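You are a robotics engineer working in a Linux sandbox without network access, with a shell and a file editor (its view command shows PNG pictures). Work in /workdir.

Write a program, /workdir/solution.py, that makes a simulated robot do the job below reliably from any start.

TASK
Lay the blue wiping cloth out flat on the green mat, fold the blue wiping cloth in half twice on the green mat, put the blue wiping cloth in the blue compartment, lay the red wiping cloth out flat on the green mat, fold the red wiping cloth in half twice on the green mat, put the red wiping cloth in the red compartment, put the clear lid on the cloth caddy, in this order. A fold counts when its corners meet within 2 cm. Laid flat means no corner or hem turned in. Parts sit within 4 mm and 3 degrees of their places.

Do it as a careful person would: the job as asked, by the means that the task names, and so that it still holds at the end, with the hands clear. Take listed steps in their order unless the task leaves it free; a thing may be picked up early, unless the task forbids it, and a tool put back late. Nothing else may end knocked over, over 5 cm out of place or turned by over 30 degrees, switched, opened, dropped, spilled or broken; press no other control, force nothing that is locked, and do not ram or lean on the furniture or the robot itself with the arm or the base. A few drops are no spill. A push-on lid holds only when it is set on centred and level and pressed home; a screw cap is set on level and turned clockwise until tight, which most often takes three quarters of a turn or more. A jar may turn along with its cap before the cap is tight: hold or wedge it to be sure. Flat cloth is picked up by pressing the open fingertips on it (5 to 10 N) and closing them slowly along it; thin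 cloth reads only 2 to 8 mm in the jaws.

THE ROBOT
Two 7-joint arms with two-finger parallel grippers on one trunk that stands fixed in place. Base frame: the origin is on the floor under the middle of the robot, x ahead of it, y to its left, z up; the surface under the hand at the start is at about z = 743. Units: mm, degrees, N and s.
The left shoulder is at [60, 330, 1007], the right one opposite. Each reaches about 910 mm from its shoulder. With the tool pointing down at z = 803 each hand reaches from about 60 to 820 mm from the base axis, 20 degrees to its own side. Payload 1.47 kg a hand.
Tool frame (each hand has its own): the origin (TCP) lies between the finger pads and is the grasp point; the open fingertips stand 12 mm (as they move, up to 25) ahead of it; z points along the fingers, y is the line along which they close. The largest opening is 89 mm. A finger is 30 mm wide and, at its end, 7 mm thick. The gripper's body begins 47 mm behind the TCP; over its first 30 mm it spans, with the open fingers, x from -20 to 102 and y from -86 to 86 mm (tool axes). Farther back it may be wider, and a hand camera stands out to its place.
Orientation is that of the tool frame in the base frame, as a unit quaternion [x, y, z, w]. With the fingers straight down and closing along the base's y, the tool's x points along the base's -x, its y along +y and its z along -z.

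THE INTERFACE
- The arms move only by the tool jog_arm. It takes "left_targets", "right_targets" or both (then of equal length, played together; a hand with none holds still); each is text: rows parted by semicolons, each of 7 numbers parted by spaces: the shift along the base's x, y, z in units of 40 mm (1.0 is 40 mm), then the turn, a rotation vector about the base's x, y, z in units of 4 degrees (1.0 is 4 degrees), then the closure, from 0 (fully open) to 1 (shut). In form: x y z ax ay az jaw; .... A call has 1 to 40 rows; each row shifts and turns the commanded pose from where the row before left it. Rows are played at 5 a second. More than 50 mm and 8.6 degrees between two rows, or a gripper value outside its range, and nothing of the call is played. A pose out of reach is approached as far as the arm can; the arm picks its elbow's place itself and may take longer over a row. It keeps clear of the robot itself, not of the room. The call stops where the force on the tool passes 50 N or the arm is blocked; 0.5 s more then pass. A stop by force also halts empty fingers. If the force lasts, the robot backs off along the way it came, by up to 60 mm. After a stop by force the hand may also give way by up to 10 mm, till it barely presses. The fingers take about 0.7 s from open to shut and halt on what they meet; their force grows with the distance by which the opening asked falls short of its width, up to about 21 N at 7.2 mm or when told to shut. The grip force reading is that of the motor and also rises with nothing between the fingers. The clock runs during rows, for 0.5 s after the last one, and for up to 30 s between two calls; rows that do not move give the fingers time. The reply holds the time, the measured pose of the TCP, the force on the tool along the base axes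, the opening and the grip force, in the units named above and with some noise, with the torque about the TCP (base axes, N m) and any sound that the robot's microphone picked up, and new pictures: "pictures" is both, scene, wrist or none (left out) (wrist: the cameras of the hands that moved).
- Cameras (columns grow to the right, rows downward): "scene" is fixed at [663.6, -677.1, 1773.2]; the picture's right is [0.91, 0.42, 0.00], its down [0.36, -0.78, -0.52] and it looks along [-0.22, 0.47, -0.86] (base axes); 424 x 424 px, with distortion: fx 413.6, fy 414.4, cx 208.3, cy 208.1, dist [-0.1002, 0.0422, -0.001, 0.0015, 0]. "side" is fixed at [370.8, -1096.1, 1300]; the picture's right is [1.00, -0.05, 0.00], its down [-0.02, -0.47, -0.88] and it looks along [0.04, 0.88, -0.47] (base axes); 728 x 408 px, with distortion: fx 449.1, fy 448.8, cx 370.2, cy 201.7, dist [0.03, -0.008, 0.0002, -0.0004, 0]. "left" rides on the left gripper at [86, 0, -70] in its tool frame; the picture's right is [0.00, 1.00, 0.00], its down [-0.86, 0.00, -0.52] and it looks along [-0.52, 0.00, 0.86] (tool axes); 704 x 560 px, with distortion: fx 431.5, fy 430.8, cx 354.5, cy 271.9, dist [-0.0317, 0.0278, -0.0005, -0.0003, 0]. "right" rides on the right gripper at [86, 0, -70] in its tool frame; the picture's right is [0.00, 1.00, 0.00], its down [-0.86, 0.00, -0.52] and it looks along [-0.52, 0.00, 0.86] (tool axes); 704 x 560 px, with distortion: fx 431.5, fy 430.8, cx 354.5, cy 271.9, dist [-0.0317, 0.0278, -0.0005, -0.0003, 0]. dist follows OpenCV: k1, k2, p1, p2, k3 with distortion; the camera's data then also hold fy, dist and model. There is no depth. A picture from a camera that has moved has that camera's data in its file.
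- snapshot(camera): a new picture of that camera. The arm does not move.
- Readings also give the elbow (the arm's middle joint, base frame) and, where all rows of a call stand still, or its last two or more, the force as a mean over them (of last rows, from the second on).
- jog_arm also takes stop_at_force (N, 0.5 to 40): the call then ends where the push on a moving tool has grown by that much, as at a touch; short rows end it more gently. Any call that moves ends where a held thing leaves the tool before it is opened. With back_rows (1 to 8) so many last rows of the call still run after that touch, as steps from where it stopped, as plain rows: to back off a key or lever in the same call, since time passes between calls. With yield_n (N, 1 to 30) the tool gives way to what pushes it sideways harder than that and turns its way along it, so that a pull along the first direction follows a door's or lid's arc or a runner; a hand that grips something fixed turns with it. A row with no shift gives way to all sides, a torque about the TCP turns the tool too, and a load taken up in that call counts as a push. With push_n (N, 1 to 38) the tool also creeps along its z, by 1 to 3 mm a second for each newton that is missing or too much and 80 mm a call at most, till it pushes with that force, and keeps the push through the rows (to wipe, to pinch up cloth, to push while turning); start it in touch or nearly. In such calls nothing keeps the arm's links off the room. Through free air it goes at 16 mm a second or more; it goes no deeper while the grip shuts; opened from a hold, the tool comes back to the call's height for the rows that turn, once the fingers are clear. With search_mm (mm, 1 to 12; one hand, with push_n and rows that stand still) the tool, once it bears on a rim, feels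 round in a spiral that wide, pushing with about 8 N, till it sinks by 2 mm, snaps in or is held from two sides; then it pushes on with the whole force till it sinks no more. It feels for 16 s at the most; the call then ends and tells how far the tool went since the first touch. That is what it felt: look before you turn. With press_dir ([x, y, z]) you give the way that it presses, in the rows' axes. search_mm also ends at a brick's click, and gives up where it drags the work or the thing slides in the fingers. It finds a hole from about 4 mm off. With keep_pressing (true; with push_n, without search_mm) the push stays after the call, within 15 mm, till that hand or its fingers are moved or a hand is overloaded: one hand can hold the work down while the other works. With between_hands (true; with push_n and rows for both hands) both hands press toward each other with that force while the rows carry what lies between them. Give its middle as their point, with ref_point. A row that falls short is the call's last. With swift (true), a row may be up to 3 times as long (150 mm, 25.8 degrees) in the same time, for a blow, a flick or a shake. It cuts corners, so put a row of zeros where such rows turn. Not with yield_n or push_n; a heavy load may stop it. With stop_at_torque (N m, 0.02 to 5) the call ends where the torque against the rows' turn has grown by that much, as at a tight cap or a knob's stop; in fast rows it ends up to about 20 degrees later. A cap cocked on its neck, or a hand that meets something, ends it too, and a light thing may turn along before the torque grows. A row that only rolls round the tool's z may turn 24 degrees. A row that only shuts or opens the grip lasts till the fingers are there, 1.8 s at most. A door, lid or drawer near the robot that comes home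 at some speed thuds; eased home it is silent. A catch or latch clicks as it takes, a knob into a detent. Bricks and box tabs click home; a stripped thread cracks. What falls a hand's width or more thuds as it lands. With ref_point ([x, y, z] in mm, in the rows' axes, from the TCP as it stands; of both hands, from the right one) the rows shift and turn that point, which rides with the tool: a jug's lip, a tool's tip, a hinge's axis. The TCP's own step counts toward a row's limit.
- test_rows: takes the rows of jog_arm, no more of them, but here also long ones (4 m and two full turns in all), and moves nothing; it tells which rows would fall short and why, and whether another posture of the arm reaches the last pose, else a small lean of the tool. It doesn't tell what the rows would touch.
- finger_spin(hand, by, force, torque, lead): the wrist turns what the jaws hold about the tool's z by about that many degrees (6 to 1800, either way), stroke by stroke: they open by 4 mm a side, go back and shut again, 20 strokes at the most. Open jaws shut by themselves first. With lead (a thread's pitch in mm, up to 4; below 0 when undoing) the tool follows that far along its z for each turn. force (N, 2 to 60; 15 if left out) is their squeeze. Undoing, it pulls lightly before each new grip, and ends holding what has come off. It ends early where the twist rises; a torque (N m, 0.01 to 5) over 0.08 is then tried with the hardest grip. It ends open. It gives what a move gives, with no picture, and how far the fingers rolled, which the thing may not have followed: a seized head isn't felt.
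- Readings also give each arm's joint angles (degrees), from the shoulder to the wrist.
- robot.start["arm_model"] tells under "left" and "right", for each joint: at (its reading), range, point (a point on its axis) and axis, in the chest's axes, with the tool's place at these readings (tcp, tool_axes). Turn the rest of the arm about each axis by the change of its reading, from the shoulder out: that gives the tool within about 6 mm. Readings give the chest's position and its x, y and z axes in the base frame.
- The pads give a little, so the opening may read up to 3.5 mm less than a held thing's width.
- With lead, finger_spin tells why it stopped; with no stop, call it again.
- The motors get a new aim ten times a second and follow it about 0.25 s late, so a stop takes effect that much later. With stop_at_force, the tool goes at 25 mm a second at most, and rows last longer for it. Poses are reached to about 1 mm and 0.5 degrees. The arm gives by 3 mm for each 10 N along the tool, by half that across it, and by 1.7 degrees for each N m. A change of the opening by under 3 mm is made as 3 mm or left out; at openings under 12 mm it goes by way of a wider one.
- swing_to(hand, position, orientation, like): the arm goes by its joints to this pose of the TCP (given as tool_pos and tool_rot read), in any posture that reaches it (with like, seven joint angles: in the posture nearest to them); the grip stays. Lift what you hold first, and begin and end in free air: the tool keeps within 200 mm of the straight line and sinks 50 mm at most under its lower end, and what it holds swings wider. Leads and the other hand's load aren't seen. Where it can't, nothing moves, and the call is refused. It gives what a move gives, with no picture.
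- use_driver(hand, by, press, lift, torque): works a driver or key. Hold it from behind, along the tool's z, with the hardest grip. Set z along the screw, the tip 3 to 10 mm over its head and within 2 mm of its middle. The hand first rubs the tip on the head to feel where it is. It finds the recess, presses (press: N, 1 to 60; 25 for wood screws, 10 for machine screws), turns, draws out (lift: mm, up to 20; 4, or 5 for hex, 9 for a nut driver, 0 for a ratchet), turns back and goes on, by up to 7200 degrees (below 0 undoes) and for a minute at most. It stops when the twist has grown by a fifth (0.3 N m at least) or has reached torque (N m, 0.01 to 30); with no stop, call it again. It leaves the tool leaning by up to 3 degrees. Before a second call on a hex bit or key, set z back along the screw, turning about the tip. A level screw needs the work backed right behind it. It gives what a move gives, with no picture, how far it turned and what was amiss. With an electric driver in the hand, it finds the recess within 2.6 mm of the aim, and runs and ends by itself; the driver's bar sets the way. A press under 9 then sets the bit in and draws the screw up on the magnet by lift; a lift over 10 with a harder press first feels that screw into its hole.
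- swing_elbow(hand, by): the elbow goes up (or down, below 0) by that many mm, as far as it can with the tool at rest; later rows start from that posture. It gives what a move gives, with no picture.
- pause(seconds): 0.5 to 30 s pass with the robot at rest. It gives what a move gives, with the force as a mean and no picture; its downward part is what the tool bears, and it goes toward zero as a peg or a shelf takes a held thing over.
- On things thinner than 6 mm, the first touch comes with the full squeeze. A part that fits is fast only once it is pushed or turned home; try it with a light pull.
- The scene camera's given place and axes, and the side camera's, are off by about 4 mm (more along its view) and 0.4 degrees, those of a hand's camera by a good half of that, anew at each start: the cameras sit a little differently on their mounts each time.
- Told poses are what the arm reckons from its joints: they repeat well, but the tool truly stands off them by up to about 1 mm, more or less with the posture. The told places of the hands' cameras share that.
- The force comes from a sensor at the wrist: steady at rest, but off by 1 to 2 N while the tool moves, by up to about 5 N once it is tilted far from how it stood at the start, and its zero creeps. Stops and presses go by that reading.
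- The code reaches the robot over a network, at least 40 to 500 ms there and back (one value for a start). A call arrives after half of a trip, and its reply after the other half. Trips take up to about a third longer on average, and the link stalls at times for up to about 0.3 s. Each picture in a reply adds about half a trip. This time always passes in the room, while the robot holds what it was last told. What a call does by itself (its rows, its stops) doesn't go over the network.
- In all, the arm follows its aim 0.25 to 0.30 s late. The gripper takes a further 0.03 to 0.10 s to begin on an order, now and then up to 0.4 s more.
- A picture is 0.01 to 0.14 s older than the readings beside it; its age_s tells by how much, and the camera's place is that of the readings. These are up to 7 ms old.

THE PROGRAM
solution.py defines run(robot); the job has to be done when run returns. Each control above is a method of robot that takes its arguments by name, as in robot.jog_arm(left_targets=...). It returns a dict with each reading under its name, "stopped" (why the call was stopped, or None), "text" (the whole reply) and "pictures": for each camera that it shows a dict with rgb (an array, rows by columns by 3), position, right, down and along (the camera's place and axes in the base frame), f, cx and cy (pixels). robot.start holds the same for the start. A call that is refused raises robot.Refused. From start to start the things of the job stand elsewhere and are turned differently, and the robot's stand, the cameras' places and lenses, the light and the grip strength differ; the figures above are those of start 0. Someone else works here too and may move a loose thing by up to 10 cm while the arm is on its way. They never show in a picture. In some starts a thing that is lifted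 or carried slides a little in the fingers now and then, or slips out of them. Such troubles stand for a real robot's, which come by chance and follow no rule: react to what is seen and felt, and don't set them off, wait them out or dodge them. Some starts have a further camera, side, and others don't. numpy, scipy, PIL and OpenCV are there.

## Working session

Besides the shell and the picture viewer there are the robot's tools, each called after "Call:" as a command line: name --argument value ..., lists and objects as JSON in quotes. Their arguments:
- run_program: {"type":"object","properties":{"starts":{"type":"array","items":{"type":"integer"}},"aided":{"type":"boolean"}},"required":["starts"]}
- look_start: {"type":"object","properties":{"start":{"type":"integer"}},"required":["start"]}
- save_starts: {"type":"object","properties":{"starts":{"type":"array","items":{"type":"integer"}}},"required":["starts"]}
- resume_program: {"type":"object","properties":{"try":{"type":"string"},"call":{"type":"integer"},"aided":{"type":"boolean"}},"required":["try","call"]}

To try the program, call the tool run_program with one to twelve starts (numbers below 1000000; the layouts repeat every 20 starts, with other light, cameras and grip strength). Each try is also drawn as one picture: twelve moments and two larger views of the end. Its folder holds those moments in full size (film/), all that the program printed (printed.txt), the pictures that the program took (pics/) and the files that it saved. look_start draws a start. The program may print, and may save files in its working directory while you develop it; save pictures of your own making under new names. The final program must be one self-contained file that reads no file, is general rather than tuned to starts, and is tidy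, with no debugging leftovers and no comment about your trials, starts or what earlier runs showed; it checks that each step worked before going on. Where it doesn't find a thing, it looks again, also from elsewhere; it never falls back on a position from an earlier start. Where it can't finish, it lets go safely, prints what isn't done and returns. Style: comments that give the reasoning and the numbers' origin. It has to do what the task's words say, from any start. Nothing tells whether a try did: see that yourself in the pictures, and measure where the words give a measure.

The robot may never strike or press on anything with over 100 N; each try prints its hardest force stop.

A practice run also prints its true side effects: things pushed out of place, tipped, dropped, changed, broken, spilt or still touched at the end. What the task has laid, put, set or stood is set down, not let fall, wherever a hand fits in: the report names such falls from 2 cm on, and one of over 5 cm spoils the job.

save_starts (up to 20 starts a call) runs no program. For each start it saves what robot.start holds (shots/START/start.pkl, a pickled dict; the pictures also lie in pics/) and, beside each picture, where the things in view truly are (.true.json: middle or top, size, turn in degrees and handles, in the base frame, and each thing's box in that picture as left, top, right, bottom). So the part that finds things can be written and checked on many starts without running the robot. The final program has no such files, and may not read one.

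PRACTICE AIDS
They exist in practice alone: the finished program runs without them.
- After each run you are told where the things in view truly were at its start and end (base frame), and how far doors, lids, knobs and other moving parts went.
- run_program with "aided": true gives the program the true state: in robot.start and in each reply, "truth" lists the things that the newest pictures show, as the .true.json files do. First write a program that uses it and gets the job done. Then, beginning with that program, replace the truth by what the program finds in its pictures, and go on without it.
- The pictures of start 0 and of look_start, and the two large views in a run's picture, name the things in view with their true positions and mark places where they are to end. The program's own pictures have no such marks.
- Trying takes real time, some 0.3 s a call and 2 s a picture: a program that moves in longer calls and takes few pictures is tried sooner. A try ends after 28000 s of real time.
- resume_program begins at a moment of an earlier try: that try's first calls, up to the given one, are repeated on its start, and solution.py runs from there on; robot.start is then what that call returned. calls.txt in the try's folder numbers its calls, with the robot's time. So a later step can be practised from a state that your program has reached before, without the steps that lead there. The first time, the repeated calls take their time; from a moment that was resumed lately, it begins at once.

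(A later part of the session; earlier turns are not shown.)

```bash
cd /workdir; cat src/a_motion.py
```

```text
"""Lay out, fold twice and stow two wiping cloths, then put the lid on their caddy.

Units are mm, degrees and N, in the base frame. A pose is
[x, y, z of the shut fingertips, yaw, pitch, roll, opening].
"""
import cv2
import numpy as np
from scipy.ndimage import map_coordinates
from scipy.spatial.transform import Rotation

HANDS = ("left", "right")
OTHER = {"left": "right", "right": "left"}
OUTWARD = {"left": 1.0, "right": -1.0}
MAT_Z = 743.0       # top of the mat, as the task gives it
TABLE_Z = 740.0     # the mat is 3 mm thick
TRAVEL_Z = 840.0    # clears the caddy's rim (50 mm) and a crumpled cloth (60 mm)
TIP = 24.5          # shut fingertips ahead of the TCP
CAMERA = np.array([86.0, 0.0, -70.0 - TIP])  # hand camera from the fingertips, tool axes
LOOK_PITCH = 31.2   # the camera leans by this much, so this pitch points it straight down
REACH = 632.0       # shoulder to wrist: the links add up to 649, less a margin
GIVE = 0.33         # mm that the arm gives along the tool for each N
# Yaws that joint 7 allows (its range is 350 degrees, the middle is not at yaw 0).
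YAW_RANGE = {"left": (-15.0, 300.0), "right": (-300.0, 15.0)}
# Side by side the hands point their cameras the same way: facing cameras would meet.
PAIR_YAW = {"left": 90.0, "right": -270.0}
# Joint angles of either arm with its elbow up, well inside all limits (the arms are mirror images).
EASY_POSTURE = [45.0, -40.0, -35.0, 138.0, -22.0, 78.0, -158.0]


class Trouble(Exception):
    """A step did not work; the caller lets go, looks again and starts it anew."""


class FellShort(Trouble):
    """An arm met a joint's limit or its own body."""


# ---------------------------------------------------------------- geometry

def unit(v):
    v = np.asarray(v, float)
    return v / max(np.linalg.norm(v), 1e-9)


def length(v):
    return float(np.linalg.norm(v))


def across(v):
    """v turned by 90 degrees in the table's plane."""
    return np.array([-v[1], v[0]])


def heading(turn):
    return np.array([np.cos(np.radians(turn)), np.sin(np.radians(turn))])


def pose(xy, z, yaw, opening=0.0, pitch=0.0):
    return np.array([xy[0], xy[1], z, yaw, pitch, 0.0, opening], float)


def changed(p, by=(0, 0, 0), **fields):
    p = np.array(p, float)
    for name, value in fields.items():
        p[("x", "y", "z", "yaw", "pitch", "roll", "opening").index(name)] = value
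    p[:3] += by
    return p


FINGERS_DOWN = np.diag([-1.0, 1.0, -1.0])


def orientation(yaw, pitch, roll):
    return FINGERS_DOWN @ Rotation.from_euler("ZYX", [-yaw, pitch, roll], degrees=True).as_matrix()


def yaw_for(hand, ridge, near):
    """The yaw next to `near` that lays the fingers' width along the line `ridge`."""
    low, high = YAW_RANGE[hand]
    yaws = np.degrees(np.arctan2(ridge[1], ridge[0])) + 180.0 * np.arange(-3, 4)
    yaws = yaws[(yaws >= low) & (yaws <= high)]
    return float(yaws[np.argmin(abs(yaws - near))])


def tip_shortfall(opening):
    """How far open fingertips stand behind shut ones: they swing on 55 mm links."""
    return TIP + 30.0 - np.sqrt(55.0 ** 2 - (opening / 2 - 9.0) ** 2)


def hand_balls(tcp, axes, opening):
    """The hand as balls (centres, radii): fingers, body, camera, its strut, box, wrist."""
    half = opening / 2
    balls = np.array([
        [0, half + 6, 5, 19], [0, -half - 6, 5, 19], [0, half + 22, -40, 22],
        [0, -half - 22, -40, 22], [0, 22, -70, 40], [0, -22, -70, 40], [0, 0, -125, 52],
        [88, 0, -78, 22], [58, 0, -105, 14], [-48, 0, -95, 27], [0, 0, -185, 46],
        [0, 0, -245, 52], [0, 0, -280, 52]], float)
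    return tcp + balls[:, :3] @ axes.T, balls[:, 3]


# ---------------------------------------------------------------- motion

class Arms:
    """Turns poses into jog rows and keeps the two hands off each other."""

    def __init__(self, robot):
        self.robot = robot
        self.reading = dict(robot.start)
        self.shoulder = {h: np.array([60.0, 330.0 * s, 1007.0]) for h, s in zip(HANDS, (1, -1))}
        self.pose, self.aim = {}, {}
        self.camera_error = {h: np.zeros(2) for h in HANDS}  # along the picture's right and down
        for hand in HANDS:
            width = self.width(hand)
            self.pose[hand] = pose((0, 0), 0, 0, width if width > 12 else 0.0)
            self.resync(hand)

    def width(self, hand):
        return self.reading[hand + "_grip_width"]

    def force(self, hand):
        return np.array(self.reading[hand + "_contact_force"], float)

    def axes(self, hand):
        return Rotation.from_quat(self.reading[hand + "_tool_rot"]).as_matrix()

    def tip(self, hand):
        return np.array(self.reading[hand + "_tool_pos"]) + TIP * self.axes(hand)[:, 2]

    def resync(self, hand):
        """After a stop the rows go on from where the hand is, not from where it was sent."""
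        axes, force, p = self.axes(hand), self.force(hand), self.pose[hand]
        p[:3] = self.tip(hand) - GIVE / 2 * (force + axes[:, 2] * (force @ axes[:, 2]))
        turn, p[4], p[5] = Rotation.from_matrix(FINGERS_DOWN @ axes).as_euler("ZYX", degrees=True)
        # Joint 7 reads about -135 at yaw 0; that tells which full turn the yaw is in.
        rough = OUTWARD[hand] * (self.reading[hand + "_joint angles"][6] + 135.0)
        p[3] = rough + (-turn - rough + 180) % 360 - 180
        self.aim[hand] = (p[:3] - TIP * axes[:, 2], axes)

    def stretch_of(self, hand, tip, axes):
        """Shoulder to wrist. The wrist lies 247 behind the TCP and 76 off the tool's axis."""
        v = self.shoulder[hand] - (tip - (TIP + 247.0) * axes[:, 2])
        along = v @ axes[:, 2]
        return np.hypot(along, np.sqrt(max(v @ v - along ** 2, 0.0)) - 76.0)

    def reaches(self, hand, xy):
        """Whether the hand gets to the table there with its fingers straight down."""
        away = length(np.asarray(xy) - self.shoulder[hand][:2])
        return away > 170 and self.stretch_of(hand, np.array([*xy, MAT_Z]), FINGERS_DOWN) <= REACH

    def frame(self, hand, p):
        """TCP and axes of a pose. Beyond the reach, the fingers lean outward to get there."""
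        axes = orientation(*p[3:6])
        if self.stretch_of(hand, p[:3], axes) > REACH:
            hinge = np.cross(unit([*(p[:2] - self.shoulder[hand][:2]), 0]), [0, 0, 1])
            low, high = 0.0, np.radians(50)
            for _ in range(9):
                lean = (low + high) / 2
                leant = Rotation.from_rotvec(hinge * lean).as_matrix() @ axes
                low, high = (lean, high) if self.stretch_of(hand, p[:3], leant) > REACH else (low, lean)
            axes = leant
        return p[:3] - TIP * axes[:, 2], axes

    def gap(self, poses):
        """Free space between the hands; a hand that is not named stays where it is."""
        both = {**self.pose, **poses}
        (a, ra), (b, rb) = (hand_balls(*self.frame(h, both[h]), both[h][6]) for h in HANDS)
        return float((np.linalg.norm(a[:, None] - b, axis=2) - ra[:, None] - rb).min())

    def plan(self, ways, step, hold):
        """Rows (one pose for each hand) through the waypoints, `step` mm apart at most."""
        ways = {h: np.atleast_2d(np.array(w, float)) for h, w in ways.items()}
        rows, at = [], {h: self.pose[h] for h in ways}
        for i in range(max(map(len, ways.values()))):
            to = {h: w[min(i, len(w) - 1)] for h, w in ways.items()}
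            count = 1
            for h in ways:
                lean = [Rotation.from_matrix(self.frame(h, p)[1] @ orientation(*p[3:6]).T)
                        for p in (at[h], to[h])]
                turn = length((to[h] - at[h])[3:6]) + 1.5 * np.degrees((lean[0] * lean[1].inv()).magnitude())
                # A row may be 50 mm and 8.6 degrees long.
                count = max(count, length((to[h] - at[h])[:3]) / step, turn / 8.0)
            count = int(np.ceil(count - 1e-6))
            rows += [{h: at[h] + (to[h] - at[h]) * k / count for h in ways} for k in range(1, count + 1)]
            at = to
        return rows + [at] * hold

    def is_clear(self, rows):
        limit = min(6.0, self.gap({}) - 1.0)
        return all(self.gap(row) >= limit for row in rows)

    def jog_rows(self, rows):
        """Rows as numbers for jog_arm, with the frames they lead to; long ones are split."""
        out, aim = [], dict(self.aim)
        for row in rows:
            goal = {h: self.frame(h, p) for h, p in row.items()}
            steps = {h: (tcp - aim[h][0], Rotation.from_matrix(axes @ aim[h][1].T).as_rotvec(degrees=True))
                     for h, (tcp, axes) in goal.items()}
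            parts = int(max(max(length(s) / 49.5, length(t) / 8.5) for s, t in steps.values())) + 1
            numbers = {h: [*(s / 40 / parts), *(t / 4 / parts), np.clip(1 - row[h][6] / 89, 0, 1)]
                       for h, (s, t) in steps.items()}
            for k in range(1, parts + 1):
                frames = {h: (aim[h][0] + s * k / parts,
                              Rotation.from_rotvec(t * k / parts, degrees=True).as_matrix() @ aim[h][1])
                          for h, (s, t) in steps.items()}
                out.append((row, numbers, frames))
            aim.update(goal)
        return out

    def move(self, ways, step=44.0, hold=0, **options):
        """Play the waypoints of one hand or both. Returns whether a touch ended the call."""
        rows = self.plan(ways, step, hold)
        if not self.is_clear(rows):
            raise Trouble("the hands would touch each other")
        rows = self.jog_rows(rows)
        for first in range(0, len(rows), 40):
            part = rows[first:first + 40]
            targets = {h + "_targets": ";".join(" ".join("%.5f" % v for v in numbers[h])
                                                for _, numbers, _ in part) for h in ways}
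            reply = self.robot.jog_arm(**targets, **options)
            self.reading.update(reply)
            astray = False
            for h in ways:
                self.pose[h], self.aim[h] = part[-1][0][h].copy(), part[-1][2][h]
                turned = np.degrees(Rotation.from_matrix(self.axes(h) @ self.aim[h][1].T).magnitude())
                off = length(self.tip(h) - self.pose[h][:3]) - GIVE * length(self.force(h))
                if reply["stopped"] or off > 6 or turned > 4 or "push_n" in options:
                    self.resync(h)
                    astray = astray or off > 15 or turned > 20
            if reply["stopped"] and "stop_at_force" in options:
                return True
            if reply["stopped"]:
                raise Trouble(reply["stopped"])
            if astray:
                raise FellShort("an arm fell short of its way")
        return False

    def shift(self, hands, by=(0, 0, 0), step=44.0, hold=0, **fields):
        self.move({h: changed(self.pose[h], by, **fields) for h in hands}, step, hold)

    def spin(self, hand, yaw):
        """Turn an empty upright hand on the spot: rows that only roll may be 24 degrees."""
        p = self.pose[hand]
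        count = int(abs(yaw - p[3]) / 23) + 1
        rows = [{hand: changed(p, yaw=y)} for y in np.linspace(p[3], yaw, count + 1)[1:]]
        upright = self.aim[hand][1][2, 2] < -0.9999 and self.frame(hand, p)[1][2, 2] < -0.9999
        if upright and self.is_clear(rows):
            row = "0 0 0 0 0 %.5f %.5f" % ((yaw - p[3]) / count / 4, np.clip(1 - p[6] / 89, 0, 1))
            turn = Rotation.from_euler("z", yaw - p[3], degrees=True).as_matrix()
            self.reading.update(self.robot.jog_arm(**{hand + "_targets": ";".join([row] * count)}))
            self.pose[hand], self.aim[hand] = rows[-1][hand], (self.aim[hand][0], turn @ self.aim[hand][1])
            if self.reading["stopped"] or length(self.axes(hand) - self.aim[hand][1]) > 0.1:
                self.resync(hand)

    def raise_elbows(self, hands=HANDS):
        """To spare a far turned wrist an arm drops its elbow inward, into the other arm's way."""
        for hand in hands:
            self.reading.update(self.robot.swing_elbow(hand=hand, by=250.0))

    def wound_up(self, hand):
        """Whether the arm has drifted toward the limits of its upper arm, forearm or wrist."""
        joints = self.reading[hand + "_joint angles"]
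        return abs(joints[2]) > 163 or abs(joints[4]) > 100 or joints[5] < 0

    def unwind(self, hand):
        """Swing an empty hand to its own side, into an easy posture."""
        if self.pose[hand][2] < 940:
            self.shift([hand], z=950.0)
        try:
            self.reading.update(self.robot.swing_to(
                hand=hand, position=[380.0, 330.0 * OUTWARD[hand], 1010.0], orientation=[0.0, 1.0, 0.0, 0.0],
                like=EASY_POSTURE))
        except self.robot.Refused:
            self.raise_elbows([hand])
        self.resync(hand)

    def travel(self, goals):
        """Take empty hands to their goals; an arm that falls short tries on in another posture."""
        for attempt in range(3):
            for h in goals:
                if attempt == 2 or self.wound_up(h):
                    self.unwind(h)
            try:
                return self.travel_once(goals)
            except FellShort:
                if attempt == 2:
                    raise
                self.raise_elbows()

    def travel_once(self, goals):
        """Go over everything on the table, or straight if the goal is close by."""
        low = [h for h in goals if self.pose[h][2] < TRAVEL_Z - 15]
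        if low and any(abs(goals[h][3] - self.pose[h][3]) > 110 for h in low):
            self.shift(low, z=TRAVEL_Z)
        for h, goal in goals.items():
            if abs(goal[3] - self.pose[h][3]) > 110:
                self.spin(h, goal[3])

        def way(h):
            here, goal = self.pose[h], goals[h]
            if length((goal - here)[:4]) < 25:
                return [goal]
            points = [changed(here, z=TRAVEL_Z)] if here[2] < TRAVEL_Z - 15 else []
            return points + ([changed(goal, z=TRAVEL_Z)] if goal[2] < TRAVEL_Z - 15 else []) + [goal]

        if self.is_clear(self.plan({h: way(h) for h in goals}, 46.0, 0)):
            self.move({h: way(h) for h in goals}, 46.0)
            return
        # One after the other, beginning with the hand that has its way free.
        for h in sorted(goals, key=lambda h: not self.is_clear(self.plan({h: way(h)}, 46.0, 0))):
            self.move({h: way(h)}, 46.0)

    def picture(self, camera):
        reply = self.robot.snapshot(camera=camera)
        self.reading.update(reply)
        shot = dict(reply["pictures"][camera])
        if camera in HANDS:
            shot["hand"] = (self.tip(camera), self.axes(camera), self.width(camera))
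            shot["position"] = shot["position"] - self.camera_error[camera] @ [shot["right"], shot["down"]]
        return shot


def look_pose(xy, height, yaw):
    """Puts the hand's camera `height` over xy, looking straight down past open fingers."""
    # The fingers stand in one side of the picture; the shift moves xy away from them.
    xy = np.asarray(xy) + 0.09 * height * np.array([np.cos(np.radians(yaw)), np.sin(np.radians(yaw))])
    tip = np.array([*xy, MAT_Z + height]) - orientation(yaw, LOOK_PITCH, 0) @ CAMERA
    return pose(tip, tip[2], yaw, 89.0, LOOK_PITCH)
```

```bash
cd /workdir; cat src/b_vision.py
```

```text
# ---------------------------------------------------------------- vision

SIDE = 274.0        # a cloth's side, measured on one that lies flat
SEEN = SIDE + 7     # the same in an outline, which takes in some blur and shadow
CELL = SIDE / 4     # its white stripes part it into 4 by 4 squares
STRIPE = 5.4        # their width; each square has one along two of its sides


def project(shot, points):
    """Pixels of base-frame points; points that the lens model cannot place get -9."""
    d = np.asarray(points, float) - shot["position"]
    depth = d @ shot["along"]
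    x, y = d @ shot["right"] / np.maximum(depth, 1), d @ shot["down"] / np.maximum(depth, 1)
    k1, k2, p1, p2, k3 = shot.get("dist", np.zeros(5))
    r = x * x + y * y
    gain = 1 + r * (k1 + r * (k2 + r * k3))
    u = shot["cx"] + shot["f"] * (x * gain + 2 * p1 * x * y + p2 * (r + 2 * x * x))
    v = shot["cy"] + shot.get("fy", shot["f"]) * (y * gain + p1 * (r + 2 * y * y) + 2 * p2 * x * y)
    return np.where(((depth < 1) | (r > 1.6))[..., None], -9.0, np.stack([u, v], -1))


def rays(shot, pixels):
    """Base-frame directions of pixels."""
    lens = np.array([[shot["f"], 0, shot["cx"]], [0, shot.get("fy", shot["f"]), shot["cy"]], [0, 0, 1]])
    flat = cv2.undistortPoints(np.asarray(pixels, float).reshape(-1, 1, 2), lens,
                               np.asarray(shot.get("dist", np.zeros(5)), float))[:, 0]
    return shot["along"] + flat[:, :1] * shot["right"] + flat[:, 1:] * shot["down"]


def finger_mask(shot):
    """The part of a hand camera's picture that its own fingers cover."""
    mask = np.zeros(shot["rgb"].shape[:2], np.uint8)
    if "hand" in shot:
        tip, axes, opening = shot["hand"]
        end = 2 - tip_shortfall(opening)
        for side in (1, -1):
            # 30 mm wide, and thicker toward the knuckle than the 7 mm at the end.
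            box = [[x, side * (opening / 2 + y), z] for x in (-17, 17)
                   for y, z in ((-2, end), (10, end), (-2, -62), (34, -62), (18, end - 25))]
            d = (tip + np.array(box) @ axes.T) - shot["position"]
            pixels = np.stack([d @ shot["right"], d @ shot["down"]], 1) / (d @ shot["along"])[:, None]
            pixels = pixels * shot["f"] + [shot["cx"], shot["cy"]]
            cv2.fillConvexPoly(mask, cv2.convexHull(pixels.astype(np.int32)), 1)
    return mask


def colour_mask(rgb, colour):
    """Ratios of the channels, so that shade and exposure drop out."""
    r, g, b = (cv2.GaussianBlur(rgb.astype(np.float32), (0, 0), 0.7) + 2).transpose(2, 0, 1)
    if colour == "blue":
        return (b > 1.4 * r) & (b > 1.13 * g) & (b > 28)
    if colour == "red":
        # Green no higher than a little over blue keeps orange things out.
        return (r > 1.6 * g) & (r > 1.5 * b) & (g < 1.6 * b) & (r > 32)
    return (g > 1.25 * r) & (g > 1.08 * b) & (g > 20)


def disc(size):
    return cv2.getStructuringElement(cv2.MORPH_ELLIPSE, (size, size))


class TopView:
    """A picture laid onto a plane (level, or rising along y by `tilt`), a pixel a mm, indexed [x, y]."""

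    def __init__(self, shot, centre, half=(330, 380), z=MAT_Z + 1.5, tilt=0.0):
        self.shot = shot
        self.origin = np.round(np.asarray(centre, float) - half)
        x, y = np.meshgrid(*(self.origin[i] + np.arange(2 * half[i]) for i in (0, 1)), indexing="ij")
        run, rise = np.multiply.outer(heading(tilt), y - centre[1])
        pixels = project(shot, np.stack([x, centre[1] + run, z + rise], -1)).astype(np.float32)
        self.rgb = cv2.remap(shot["rgb"], pixels, None, cv2.INTER_LINEAR)
        free = 1 - finger_mask(shot)
        free[:1], free[-1:], free[:, :1], free[:, -1:] = 0, 0, 0, 0
        self.seen = cv2.remap(free, pixels, None, cv2.INTER_NEAREST)
        self.seen[:1], self.seen[-1:], self.seen[:, :1], self.seen[:, -1:] = 0, 0, 0, 0
        # Stripes and hems are near grey, the cloth between them is not.
        smooth = cv2.GaussianBlur(self.rgb.astype(np.float32), (0, 0), 0.8) + 2
        self.greyness = smooth.min(2) / smooth.max(2)

    def sample(self, layer, points):
        index = np.moveaxis(np.asarray(points, float) - self.origin, -1, 0)
        return map_coordinates(layer.astype(np.float32), index, order=1)

    def patches(self, mask, least=1500):
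        """The connected parts of a mask with their holes filled, largest first."""
        mask = cv2.morphologyEx(mask.astype(np.uint8) & self.seen, cv2.MORPH_OPEN, disc(3))
        mask = cv2.morphologyEx(mask, cv2.MORPH_CLOSE, disc(11))  # bridges the 5 mm stripes
        found = cv2.findContours(mask, cv2.RETR_EXTERNAL, cv2.CHAIN_APPROX_NONE)[0]
        found = sorted((c for c in found if cv2.contourArea(c) >= least), key=cv2.contourArea)
        return [Patch(self, c) for c in found[::-1]]

    def cloths(self, colour):
        body = colour_mask(self.rgb, colour)
        green = colour_mask(self.rgb, "green")
        # A pale hem shows only against the mat: it is what lies between the two colours.
        near = [cv2.dilate(m.astype(np.uint8), disc(13)) > 0 for m in (body, green)]
        table = cv2.morphologyEx((~body & ~green).astype(np.uint8), cv2.MORPH_OPEN, disc(13)) > 0
        return self.patches(body | (near[0] & near[1] & ~green & ~table))


class Patch:
    """An outline in a top view. It runs anticlockwise, so the inside is on its left."""

    def __init__(self, view, contour):
        self.view = view
        self.mask = np.zeros(view.seen.shape, np.uint8)
        cv2.drawContours(self.mask, [contour], -1, 1, -1)
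        self.area = float(self.mask.sum())
        self.centre = np.argwhere(self.mask).mean(0) + view.origin
        points = contour[:, 0, ::-1].astype(float) + view.origin
        if np.sum(points[:, 0] * np.roll(points[:, 1], -1) - points[:, 1] * np.roll(points[:, 0], -1)) < 0:
            points = points[::-1]
        # Smoothed over the pixel steps, with a point each millimetre.
        points = sum(np.roll(points, k, 0) for k in range(-2, 3)) / 5
        run = np.concatenate([[0], np.cumsum(np.linalg.norm(np.diff(points, axis=0), axis=1))])
        self.outline = np.stack([np.interp(np.arange(run[-1]), run, points[:, i]) for i in (0, 1)], 1)
        self.hidden = view.sample(cv2.erode(view.seen, disc(9)), self.outline) < 0.5
        self.whole = self.hidden.sum() < 12

    def box(self):
        """Smallest rectangle round it: centre, the axis nearest to x, size along and across that."""
        centre, size, angle = cv2.minAreaRect(self.outline.astype(np.float32))
        axis, size = np.array([np.cos(np.radians(angle)), np.sin(np.radians(angle))]), np.array(size)
        if abs(axis[0]) < abs(axis[1]):
            axis, size = across(axis), size[::-1]
        return np.array(centre), axis * np.sign(axis[0]), size

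    def square(self):
        """Corners of a four-sided patch, where its sides meet: near left, far left, far right, near right."""
        centre, axis, size = self.box()
        local = (self.outline - centre) @ np.stack([axis, across(axis)], 1) / (size / 2)
        sides = []
        for k, sign in ((0, -1), (1, 1), (0, 1), (1, -1)):
            points = self.outline[(sign * local[:, k] > 0.6) & (abs(local[:, 1 - k]) < 0.8)]
            sides.append(fit_line(points)[:2] if len(points) > 10 else
                         (centre + sign * size[k] / 2 * (axis, across(axis))[k], (across(axis), axis)[k]))
        return np.array([crossing(*sides[k], *sides[(k + 1) % 4]) for k in range(4)])

    def measures(self):
        """Sides (left, far, right, near), the most that a corner is cut off, the deepest dent."""
        ends = self.square()
        sides = np.roll(ends, -1, 0) - ends
        cut = max(np.linalg.norm(self.outline - end, axis=1).min() for end in ends)
        depth = np.min([abs((self.outline - end) @ across(unit(side))) for end, side in zip(ends, sides)], 0)
        return np.linalg.norm(sides, axis=1), float(cut), float(depth.max())

    def skew(self):
        """How far it is sheared from one side to the other; its diagonals differ by 1.41 times that."""
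        ends = self.square()
        return (length(ends[0] - ends[2]) - length(ends[1] - ends[3])) / np.sqrt(2)

    def stripe(self, point, along):
        """The middle of the stripe that runs `along` within 20 mm of the point."""
        aside, run = np.arange(-20, 20.1, 0.5), np.arange(-14.0, 15.0, 2.0)
        points = point + aside[:, None, None] * across(along) + run[:, None] * along
        grey = np.median(self.view.sample(self.view.greyness, points), 1)
        peak = np.clip(grey - (np.median(grey) + grey.max()) / 2, 1e-9, None)
        return point + peak @ aside / peak.sum() * across(along)

    def wide_hem(self, way):
        """Of the hems toward `way` and away from it, one is a full stripe wide: the way to that one."""
        offset, whites = self.outline - self.centre, []
        between = abs(offset @ across(way)) < 0.35 * np.ptp(offset @ across(way))
        for side in (way, -way):
            edge = self.outline[between & (offset @ side > 0)]
            grey = self.view.sample(self.view.greyness, edge - np.arange(-1.0, 11.0)[:, None, None] * side)
            whites.append(np.median(np.clip(grey - grey[-1], 0, None).sum(0)))
        return way if whites[0] > whites[1] else -way

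    def halfway(self, point, along):
        """The cloth's middle line near the point: the edge of the middle stripe toward the wide hem."""
        return self.stripe(point, along) + STRIPE / 2 * self.wide_hem(across(along))

    def stretch(self, first, last):
        return self.outline[np.arange(first, last, 1 if last > first else -1) % len(self.outline)]

    def first_stripe(self, start, along, inward):
        """How far along an edge the first stripe crosses it, or None."""
        far, deep = np.arange(12.0, CELL + 22), np.arange(9.0, 34.0, 3.0)
        points = start + far[:, None, None] * along + deep[:, None] * inward
        inside = self.view.sample(cv2.erode(self.mask, disc(7)), points) > 0.9
        grey = self.view.sample(self.view.greyness, points)
        if inside.sum() < 60:
            return None
        rise = np.where(inside, grey - np.percentile(grey[inside], 30), 0)
        hits = [far[np.argmax(line > 0.17)] + 2 for line in rise.T if (line > 0.17).any()]
        return float(np.median(hits)) if len(hits) > len(deep) / 2 else None

    def corners(self):
        """The outline's sharp outward bends."""
        ahead, behind = (np.roll(self.outline, k, 0) - self.outline for k in (-22, 22))
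        angle = np.degrees(np.arctan2(ahead[:, 0] * behind[:, 1] - ahead[:, 1] * behind[:, 0],
                                      (ahead * behind).sum(1))) % 360
        least = np.min([np.roll(angle, k) for k in range(-20, 21)], 0)
        return [Corner(self, i) for i in np.flatnonzero((angle == least) & (angle < 135))
                if not self.hidden[i]]

    def hems(self):
        """Long straight runs of the outline from an own corner: (doubt, first end, last end)."""
        corners, found = self.corners(), []
        for corner in corners:
            for sense in (1, -1) if corner.doubt < 5.5 else ():
                points = self.stretch(corner.index, corner.index + sense * int(SEEN + 25))
                hidden = self.hidden[(corner.index + sense * np.arange(len(points))) % len(self.hidden)]
                run = 0
                for k in range(60, len(points), 4):
                    bow = abs((points[:k] - points[0]) @ across(unit(points[k] - points[0]))).max()
                    bend = unit(points[k] - points[k - 12]) @ unit(points[k] - points[0])
                    if bow > 16 or bend < 0.8 or hidden[k]:
                        break
                    run = k
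                end, doubt = points[run], 7.0
                for other in corners:
                    if length(other.place - points[run]) < 14:
                        end, doubt = other.place, min(other.doubt, 7.0)
                missing = SEEN - length(end - corner.place)
                if -14 < missing < 75:
                    found.append((corner.doubt + doubt + abs(missing) / 7, *(corner.place, end)[::sense]))
        return found

    def foothold(self, wish, ridge, opening, room=24):
        """The place nearest to `wish` where both open fingertips stand on the cloth."""
        shifts = np.mgrid[-room:room + 1:2, -room:room + 1:2].reshape(2, -1).T
        shifts = shifts[np.argsort(np.linalg.norm(shifts, axis=1))]
        cover = []
        for side in (1, -1):
            sole = [u * ridge + side * (opening / 2 + v) * across(ridge)
                    for u in np.linspace(-14, 14, 8) for v in (1, 4, 7)]
            cover.append(self.view.sample(self.mask, wish + shifts[:, None] + np.array(sole)).mean(1))
        cover = np.minimum(*cover)
        return wish + shifts[np.argmax(cover >= min(0.85, cover.max()))]


def fit_line(points):
    """Middle, direction (first to last) and scatter of points."""
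    middle = points.mean(0)
    way = np.linalg.svd(points - middle, full_matrices=False)[2][0]
    return middle, way * np.sign(way @ (points[-1] - points[0])), float(np.std((points - middle) @ across(way)))


def crossing(a, way_a, b, way_b):
    return a + way_a * np.linalg.lstsq(np.stack([way_a, -way_b], 1), b - a, rcond=None)[0][0]


class Corner:
    """A bend of a cloth's outline, and how much it looks like one of the cloth's own corners."""

    def __init__(self, patch, index):
        self.index = index
        self.place = patch.outline[index]
        (a, self.ahead, rough_a), (b, self.behind, rough_b) = (
            fit_line(patch.stretch(index + 6 * s, index + 48 * s)) for s in (1, -1))
        self.angle = np.degrees(np.arccos(np.clip(self.ahead @ self.behind, -1, 1)))
        self.inward = unit(self.ahead + self.behind)
        self.blunt = 0.0
        if 40 < self.angle < 140:
            meet = crossing(a, self.ahead, b, self.behind)
            self.blunt = length(meet - self.place)
            if self.blunt < 8:
                self.place = meet
        # An own corner is square and straight, and its two stripes lie one cell in.
        self.stripes = (patch.first_stripe(self.place, self.ahead, across(self.ahead)),
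                        patch.first_stripe(self.place, self.behind, -across(self.behind)))
        self.doubt = (abs(self.angle - 90) / 12 + (rough_a + rough_b) / 2 + max(0.0, self.blunt - 3) / 3
                      + sum(1.5 if s is None else min(abs(s - CELL) / 10, 3.0) for s in self.stripes))


LID = np.array([366.0, 184.0])  # the lid and the caddy's rim, measured in top views
RIM_Z = TABLE_Z + 50            # this and the lid's heights were measured by touch
SEAT_Z = RIM_Z - 7              # the lid stands on a 7 mm lip, which goes down inside the rim
PLATE = 10.0                    # the lid's top over the foot of that lip
KNOB = 30.0                     # the middle of its knob's head over the same; it is as wide


def fit_rim(view, centre, turns, search):
    """Centre and turn of the lid-sized rectangle with the sharpest edges near a guess."""
    light = np.log(view.rgb.astype(np.float32).mean(2) + 8)
    seen, best = cv2.erode(view.seen, disc(9)), (-1.0, centre, 0.0)
    for turn in turns:
        axes, score, middle = (heading(turn), across(heading(turn))), 1.0, np.array(centre, float)
        for k, (out, along) in enumerate((axes, axes[::-1])):
            # Both edges are searched a little farther than `search`, as the size is known to 2 mm.
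            deep = np.arange(-search - 3, search + 3.5, 0.5)
            run = np.linspace(-0.4, 0.4, 40) * LID[1 - k]
            edges = []
            for side in (1, -1):
                points = centre + (side * LID[k] / 2 + deep)[:, None, None] * out + run[:, None] * along
                step = view.sample(light, points + out) - view.sample(light, points - out)
                edges.append(abs(np.median(step * view.sample(seen, points), 1)))
            pairs = np.sqrt(np.outer(*edges)) * (abs(deep[:, None] - deep) <= 3)
            i, j = np.unravel_index(pairs.argmax(), pairs.shape)
            score, middle = score * np.sqrt(pairs[i, j]), middle + (deep[i] + deep[j]) / 2 * out
        best = max(best, (score, middle, float(turn)), key=lambda b: b[0])
    return best[1], best[2], best[0]


def knobs_in(view):
    """Places that look like the lid's knob: 30 mm wide with a dark outline (its top may shine)."""
    light = np.log(view.rgb.astype(np.float32).max(2) + 40)
    radius = np.hypot(*np.mgrid[-30:31, -30:31])
    sector = np.degrees(np.arctan2(*np.mgrid[-30:31, -30:31])) % 360 // 45

    def mean(layer, k, low, high):
        part = ((sector == k) & (radius > low) & (radius < high)).astype(np.float32)
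        return cv2.filter2D(layer, -1, part / part.sum())

    # The outline has to show all the way round, which rules out edges and corners of dark things.
    darkest = cv2.erode(light, disc(5))
    contrast = np.min([mean(light, k, 21, 27) - mean(darkest, k, 12, 15) for k in range(8)], 0)
    contrast *= cv2.erode(view.seen, disc(55))
    peaks = np.argwhere((contrast == cv2.dilate(contrast, disc(41))) & (contrast > 0.42))  # a knob has 0.6 or more
    ways, reach = np.stack([heading(a) for a in range(0, 360, 10)]), np.arange(11.0, 20.0, 0.25)
    for peak in sorted(peaks, key=lambda p: -contrast[tuple(p)])[:3]:
        place = peak + view.origin
        for _ in range(2):
            rise = np.gradient(view.sample(light, place + reach[:, None, None] * ways), axis=0)
            place = place + 2 * (reach[rise.argmax(0)] @ ways) / len(ways)
        yield place, contrast[tuple(peak)]


def caddy_in(shot, near):
    """Centre and turn of the open caddy, or None."""
    view = TopView(shot, near, (330, 260), RIM_Z)
    floors = [view.patches(colour_mask(view.rgb, colour), 12000) for colour in ("blue", "red")]
    pairs = [(a.box()[0], b.box()[0]) for a in floors[0] for b in floors[1] if 130 < length(a.centre - b.centre) < 200]
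    if not pairs:
        return None
    blue, red = pairs[0]
    turn = (np.degrees(np.arctan2(*(red - blue)[::-1])) + 90) % 180 - 90
    # The floors lie deeper than the rim, so they seem nearer to the camera's foot than they are.
    eye = shot["position"]
    centre = eye[:2] + ((blue + red) / 2 - eye[:2]) * (eye[2] - MAT_Z) / (eye[2] - RIM_Z)
    centre, turn, _ = fit_rim(view, centre, turn + np.arange(-5, 5.1, 0.25), 7)
    return np.array([*centre, turn])


def lid_in(shot, near):
    """Centre, turn and tilt of the lid: on the table, on the caddy, or leaning on it; or None."""
    best = (0.02, None)  # in log light its edges step by 0.1 or more, the knob's outline by 0.6
    # Leaning on the caddy's long wall, it is tilted by 16 degrees at least and 33 at most.
    for foot, tilt in ((TABLE_Z, 0), (SEAT_Z + 3, 0), *((TABLE_Z + 92 * heading(t)[1], t) for t in (18, 24, 30))):
        upright, back = heading(tilt)
        for knob, contrast in knobs_in(TopView(shot, near, (250, 220), foot + KNOB * upright)):
            centre = knob + [0, (KNOB - PLATE) * back]
            view = TopView(shot, centre, (220, 220), foot + PLATE * upright, tilt)
            turn = fit_rim(view, centre, np.arange(-45, 45, 1.5), 5)[1]
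            turn, sharpness = fit_rim(view, centre, turn + np.arange(-1.5, 1.6, 0.25), 5)[1:]
            best = max(best, (sharpness * contrast, np.array([*centre, turn, tilt])), key=lambda b: b[0])
    return best[1]
```

```bash
cd /workdir; cat src/c_cloth.py
```

```text
# ---------------------------------------------------------------- handling cloth

HELD = 1.0          # shut jaws read 0, a pinch of cloth 1.5 or more
DROP = SIDE - 29    # a cloth hangs this far from pinches at its hem
CLEAR = 14.0        # a hem is carried this much over a ramp's top: dragged the wrong way, it would tuck


def yaw_along(hand, way):
    """The yaw that puts the camera on the side `way`, or the nearest that the wrist allows."""
    low, high = YAW_RANGE[hand]
    middle = (low + high) / 2
    yaw = np.degrees(np.arctan2(-way[1], -way[0]))
    return float(np.clip(middle + (yaw - middle + 180) % 360 - 180, low, high))


def ramp(drop, doubt, shallow=4.0):
    """Travel and height of a hand that lays down a cloth that hangs by drop +- doubt.

    A hem tucks under if the cloth is stood on it. So the way falls by only 1 in `shallow`
    while the hem may be touching down. It never gets steeper than 1 in 1, for then the
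    hand would pay out more cloth than it covers ground, and that makes a pleat.
    """
    rod = drop - doubt
    points = [(0.0, drop + doubt)]
    for z, run in ((rod - 6, shallow), (0.8 * rod - 5, 2.0), (35.0, 1.0), (30.0, 3.0)):
        points.append((points[-1][0] + run * (points[-1][1] - z), z))
    return points


def roll_for(yaw, way, lean):
    """The roll that makes the fingertips trail by `lean` when the hand goes along `way`."""
    return lean * np.sign(np.array([-np.sin(np.radians(yaw)), np.cos(np.radians(yaw))]) @ way)


class Handling:
    """What the hands can do with a cloth: pinch, hang, stretch, lay down, let go, smooth."""

    def __init__(self, arms):
        self.arms = arms

    def touch(self, poses, press):
        """Set the fingertips down on the cloth; returns poses that push by `press` (hand -> N)."""
        arms, down = self.arms, {}
        for h, p in poses.items():
            # Fingertips on cloth stand 2 mm over what it lies on; leaning ones stand on a corner.
            corner = abs(arms.frame(h, p)[1][2, :2]) @ [15, p[6] / 2 + 5]
            down[h] = changed(p, (0, 0, 2 + corner - tip_shortfall(p[6]) - GIVE * press[h]))
        arms.travel({h: changed(p, (0, 0, 14 + GIVE * press[h])) for h, p in down.items()})
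        zero = {h: arms.force(h)[2] for h in poses}
        for _ in range(7):
            arms.move(down, 8.0, hold=1)
            push = {h: arms.force(h)[2] - zero[h] for h in poses}
            down = {h: changed(down[h], (0, 0, GIVE * (f - press[h]) - 0.7 * (f < 1))) for h, f in push.items()}
            if all(max(1.0, 0.8 * press[h] - 1.5) <= f <= press[h] + 6 for h, f in push.items()):
                return down
        raise Trouble("the fingertips do not come to rest on the cloth")

    def pinch(self, holds, opening=36.0, press=4.0, floor=MAT_Z, pitch=None, roll=0.0, slide=(0, 0), pace=9.0):
        """Press the open fingertips on the cloth, close them along it, and lift a little.

        A narrow, light pinch takes the top layer alone; a wide, firm one takes all layers.
        """
        poses, ways = {h: changed(pose(xy, floor, yaw, opening, pitch[h] if pitch else 0.0), roll=roll) for h, (xy, yaw) in holds.items()}, {}
        for h, p in self.touch(poses, dict.fromkeys(holds, press)).items():
            # Openings under 12 mm go by way of a wider one, so the steps end at 13. The
            # slight turns keep the rows at their pace, and z follows the fingers' swing.
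            widths = [*np.linspace(opening, 13, int(opening / pace)), 0, 0, 0]
            way = [changed(p, (*np.multiply(slide, (opening - w) / 2), tip_shortfall(opening) - tip_shortfall(w)), opening=w,
                           yaw=p[3] + 0.6 * (k % 2)) for k, w in enumerate(widths, 1)]
            ways[h] = way + [changed(way[-1], (0, 0, up)) for up in (8, 20)]
        self.arms.move(ways)
        self.check_holds(holds)

    def check_holds(self, hands):
        for h in hands:
            if self.arms.width(h) < HELD:
                raise Trouble("the %s hand holds no cloth" % h)

    def let_go(self, hands, opening=40.0):
        """Open where the hands are; rise slowly until the fingers are off the cloth."""
        self.arms.move({h: [changed(self.arms.pose[h], (0, 0, up), opening=opening)
                            for up in (1, 2, 10, 90)] for h in hands})

    def spread(self, hands, way):
        """Undo a pinch at a hem: open while pressing, and draw the hem out along `way`."""
        ways = {}
        for h in hands:
            p = changed(self.arms.pose[h], z=MAT_Z + 2 - GIVE * V["spread"])
            # The rear finger all but stands on the cloth, while the front one takes the hem along.
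            ways[h] = [p] + [changed(p, (*((w / 2 + V["draw"] * w / 44) * np.asarray(way)), -tip_shortfall(w)), opening=w)
                             for w in (13.0, 21.0, 29.0, 37.0, 44.0, 44.0)]
            ways[h] += [changed(ways[h][-1], (0, 0, up)) for up in (8, 90)]
        self.arms.move(ways)

    def slip_off(self, hands, way):
        """Let go of a fold with leaning fingers: forward first, or they would flick it back."""
        self.arms.move({h: [changed(self.arms.pose[h], (*(u * np.asarray(way)), up), opening=18.0)
                            for u, up in ((1, 1), (3, 2), (14, 5), (30, 14), (36, 80))] for h in hands})

    def stretch(self):
        """Part the hands until the cloth is taut; returns how far apart they may stay."""
        arms = self.arms
        line = unit((arms.pose["left"] - arms.pose["right"])[:2])
        arms.move({h: changed(arms.pose[h], (*(90 * OUTWARD[h] * line), 30)) for h in HANDS},
                  3.7, stop_at_force=V["pull"])
        self.check_holds(HANDS)
        # The stop comes 0.25 s late, which is about 4 mm for each hand.
        return length((arms.pose["left"] - arms.pose["right"])[:2]) - 8

    def carry_pair(self, middle, z, span, yaws=None, lean=0.0):
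        """Lift a cloth by both hands, `span` apart, to hang along y.

        The hands turn with the line between them, unless their yaws are given.
        """
        arms = self.arms
        left, right = arms.pose["left"][:2], arms.pose["right"][:2]
        here, turn = (left + right) / 2, np.arctan2(*(left - right))
        yaws = yaws or {h: arms.pose[h][3] + np.degrees(turn) for h in HANDS}
        # A camera between the hands needs 200 mm of span and two need 240; else their hands lean apart.
        inward = [h for h in HANDS if abs(yaws[h]) < 180]
        pitch = {h: np.clip(0.6 * (160 + 40 * len(inward) - span), 0, 28) * (h in inward) for h in HANDS}
        ways = {h: [] for h in HANDS}
        for part, rise in ((0.0, 0.08), (0.2, 0.6), (0.45, 0.92), (0.75, 1.0), (1.0, 1.0)):
            line = np.array([np.sin(turn * (1 - part)), np.cos(turn * (1 - part))])
            for h in HANDS:
                p = arms.pose[h]
                to = pose(here + part * (middle - here) + OUTWARD[h] * span / 2 * line, p[2] + rise * (z - p[2]),
                          p[3] + part * (yaws[h] - p[3]), 0.0, min(1.0, 0.5 + rise) * pitch[h])
                ways[h].append(changed(to, roll=part * roll_for(yaws[h], (1, 0), lean)))
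        arms.move(ways, 46.0, hold=2)
        self.check_holds(HANDS)

    def lay(self, hands, way, points, land=2.0, step=28.0, back=12.0):
        """Draw a hanging cloth down along `way` by a ramp of (travel, height) points."""
        arms, way = self.arms, np.asarray(way, float)
        # Going back while landing leaves slack, so that the held part is not pulled under.
        end = points[-1][0]
        points = [*points, (end - back / 3, 22), (end - back * 2 / 3, 16), (end - back, land + 4), (end - back, land)]
        arms.move({h: [changed(arms.pose[h], (*(u * way), 0), z=MAT_Z + z) for u, z in points]
                   for h in hands}, step)
        self.check_holds(hands)

    def stroke(self, hand, start, stroke, pin):
        """Stroke the cloth outward with shut fingertips while the other hand pins it down."""
        arms, other = self.arms, OTHER[hand]
        # The pinning hand comes from its own side and leans that way, to keep the wrists apart.
        poses = {hand: pose(start, MAT_Z + 1, yaw_for(hand, across(stroke), 90 * OUTWARD[hand])),
                 other: pose(pin, MAT_Z + 1, 90 * OUTWARD[other], 0.0, 25.0)}
        ready = {hand: changed(poses[hand], z=TRAVEL_Z),
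                 other: changed(poses[other], (0, 190 * OUTWARD[other], 0), z=TRAVEL_Z)}
        arms.travel(ready)
        down = self.touch(poses, {hand: 3.0, other: 9.0})
        arms.move(down)
        # The stack under the fingertips gets thinner on the way, so the robot keeps the push up.
        arms.move({hand: changed(down[hand], (*stroke, 0))}, 7.0, push_n=V["wipe"])
        arms.move({hand: changed(arms.pose[hand], z=TRAVEL_Z),
                   other: [changed(arms.pose[other], z=MAT_Z + 50), ready[other]]})
```

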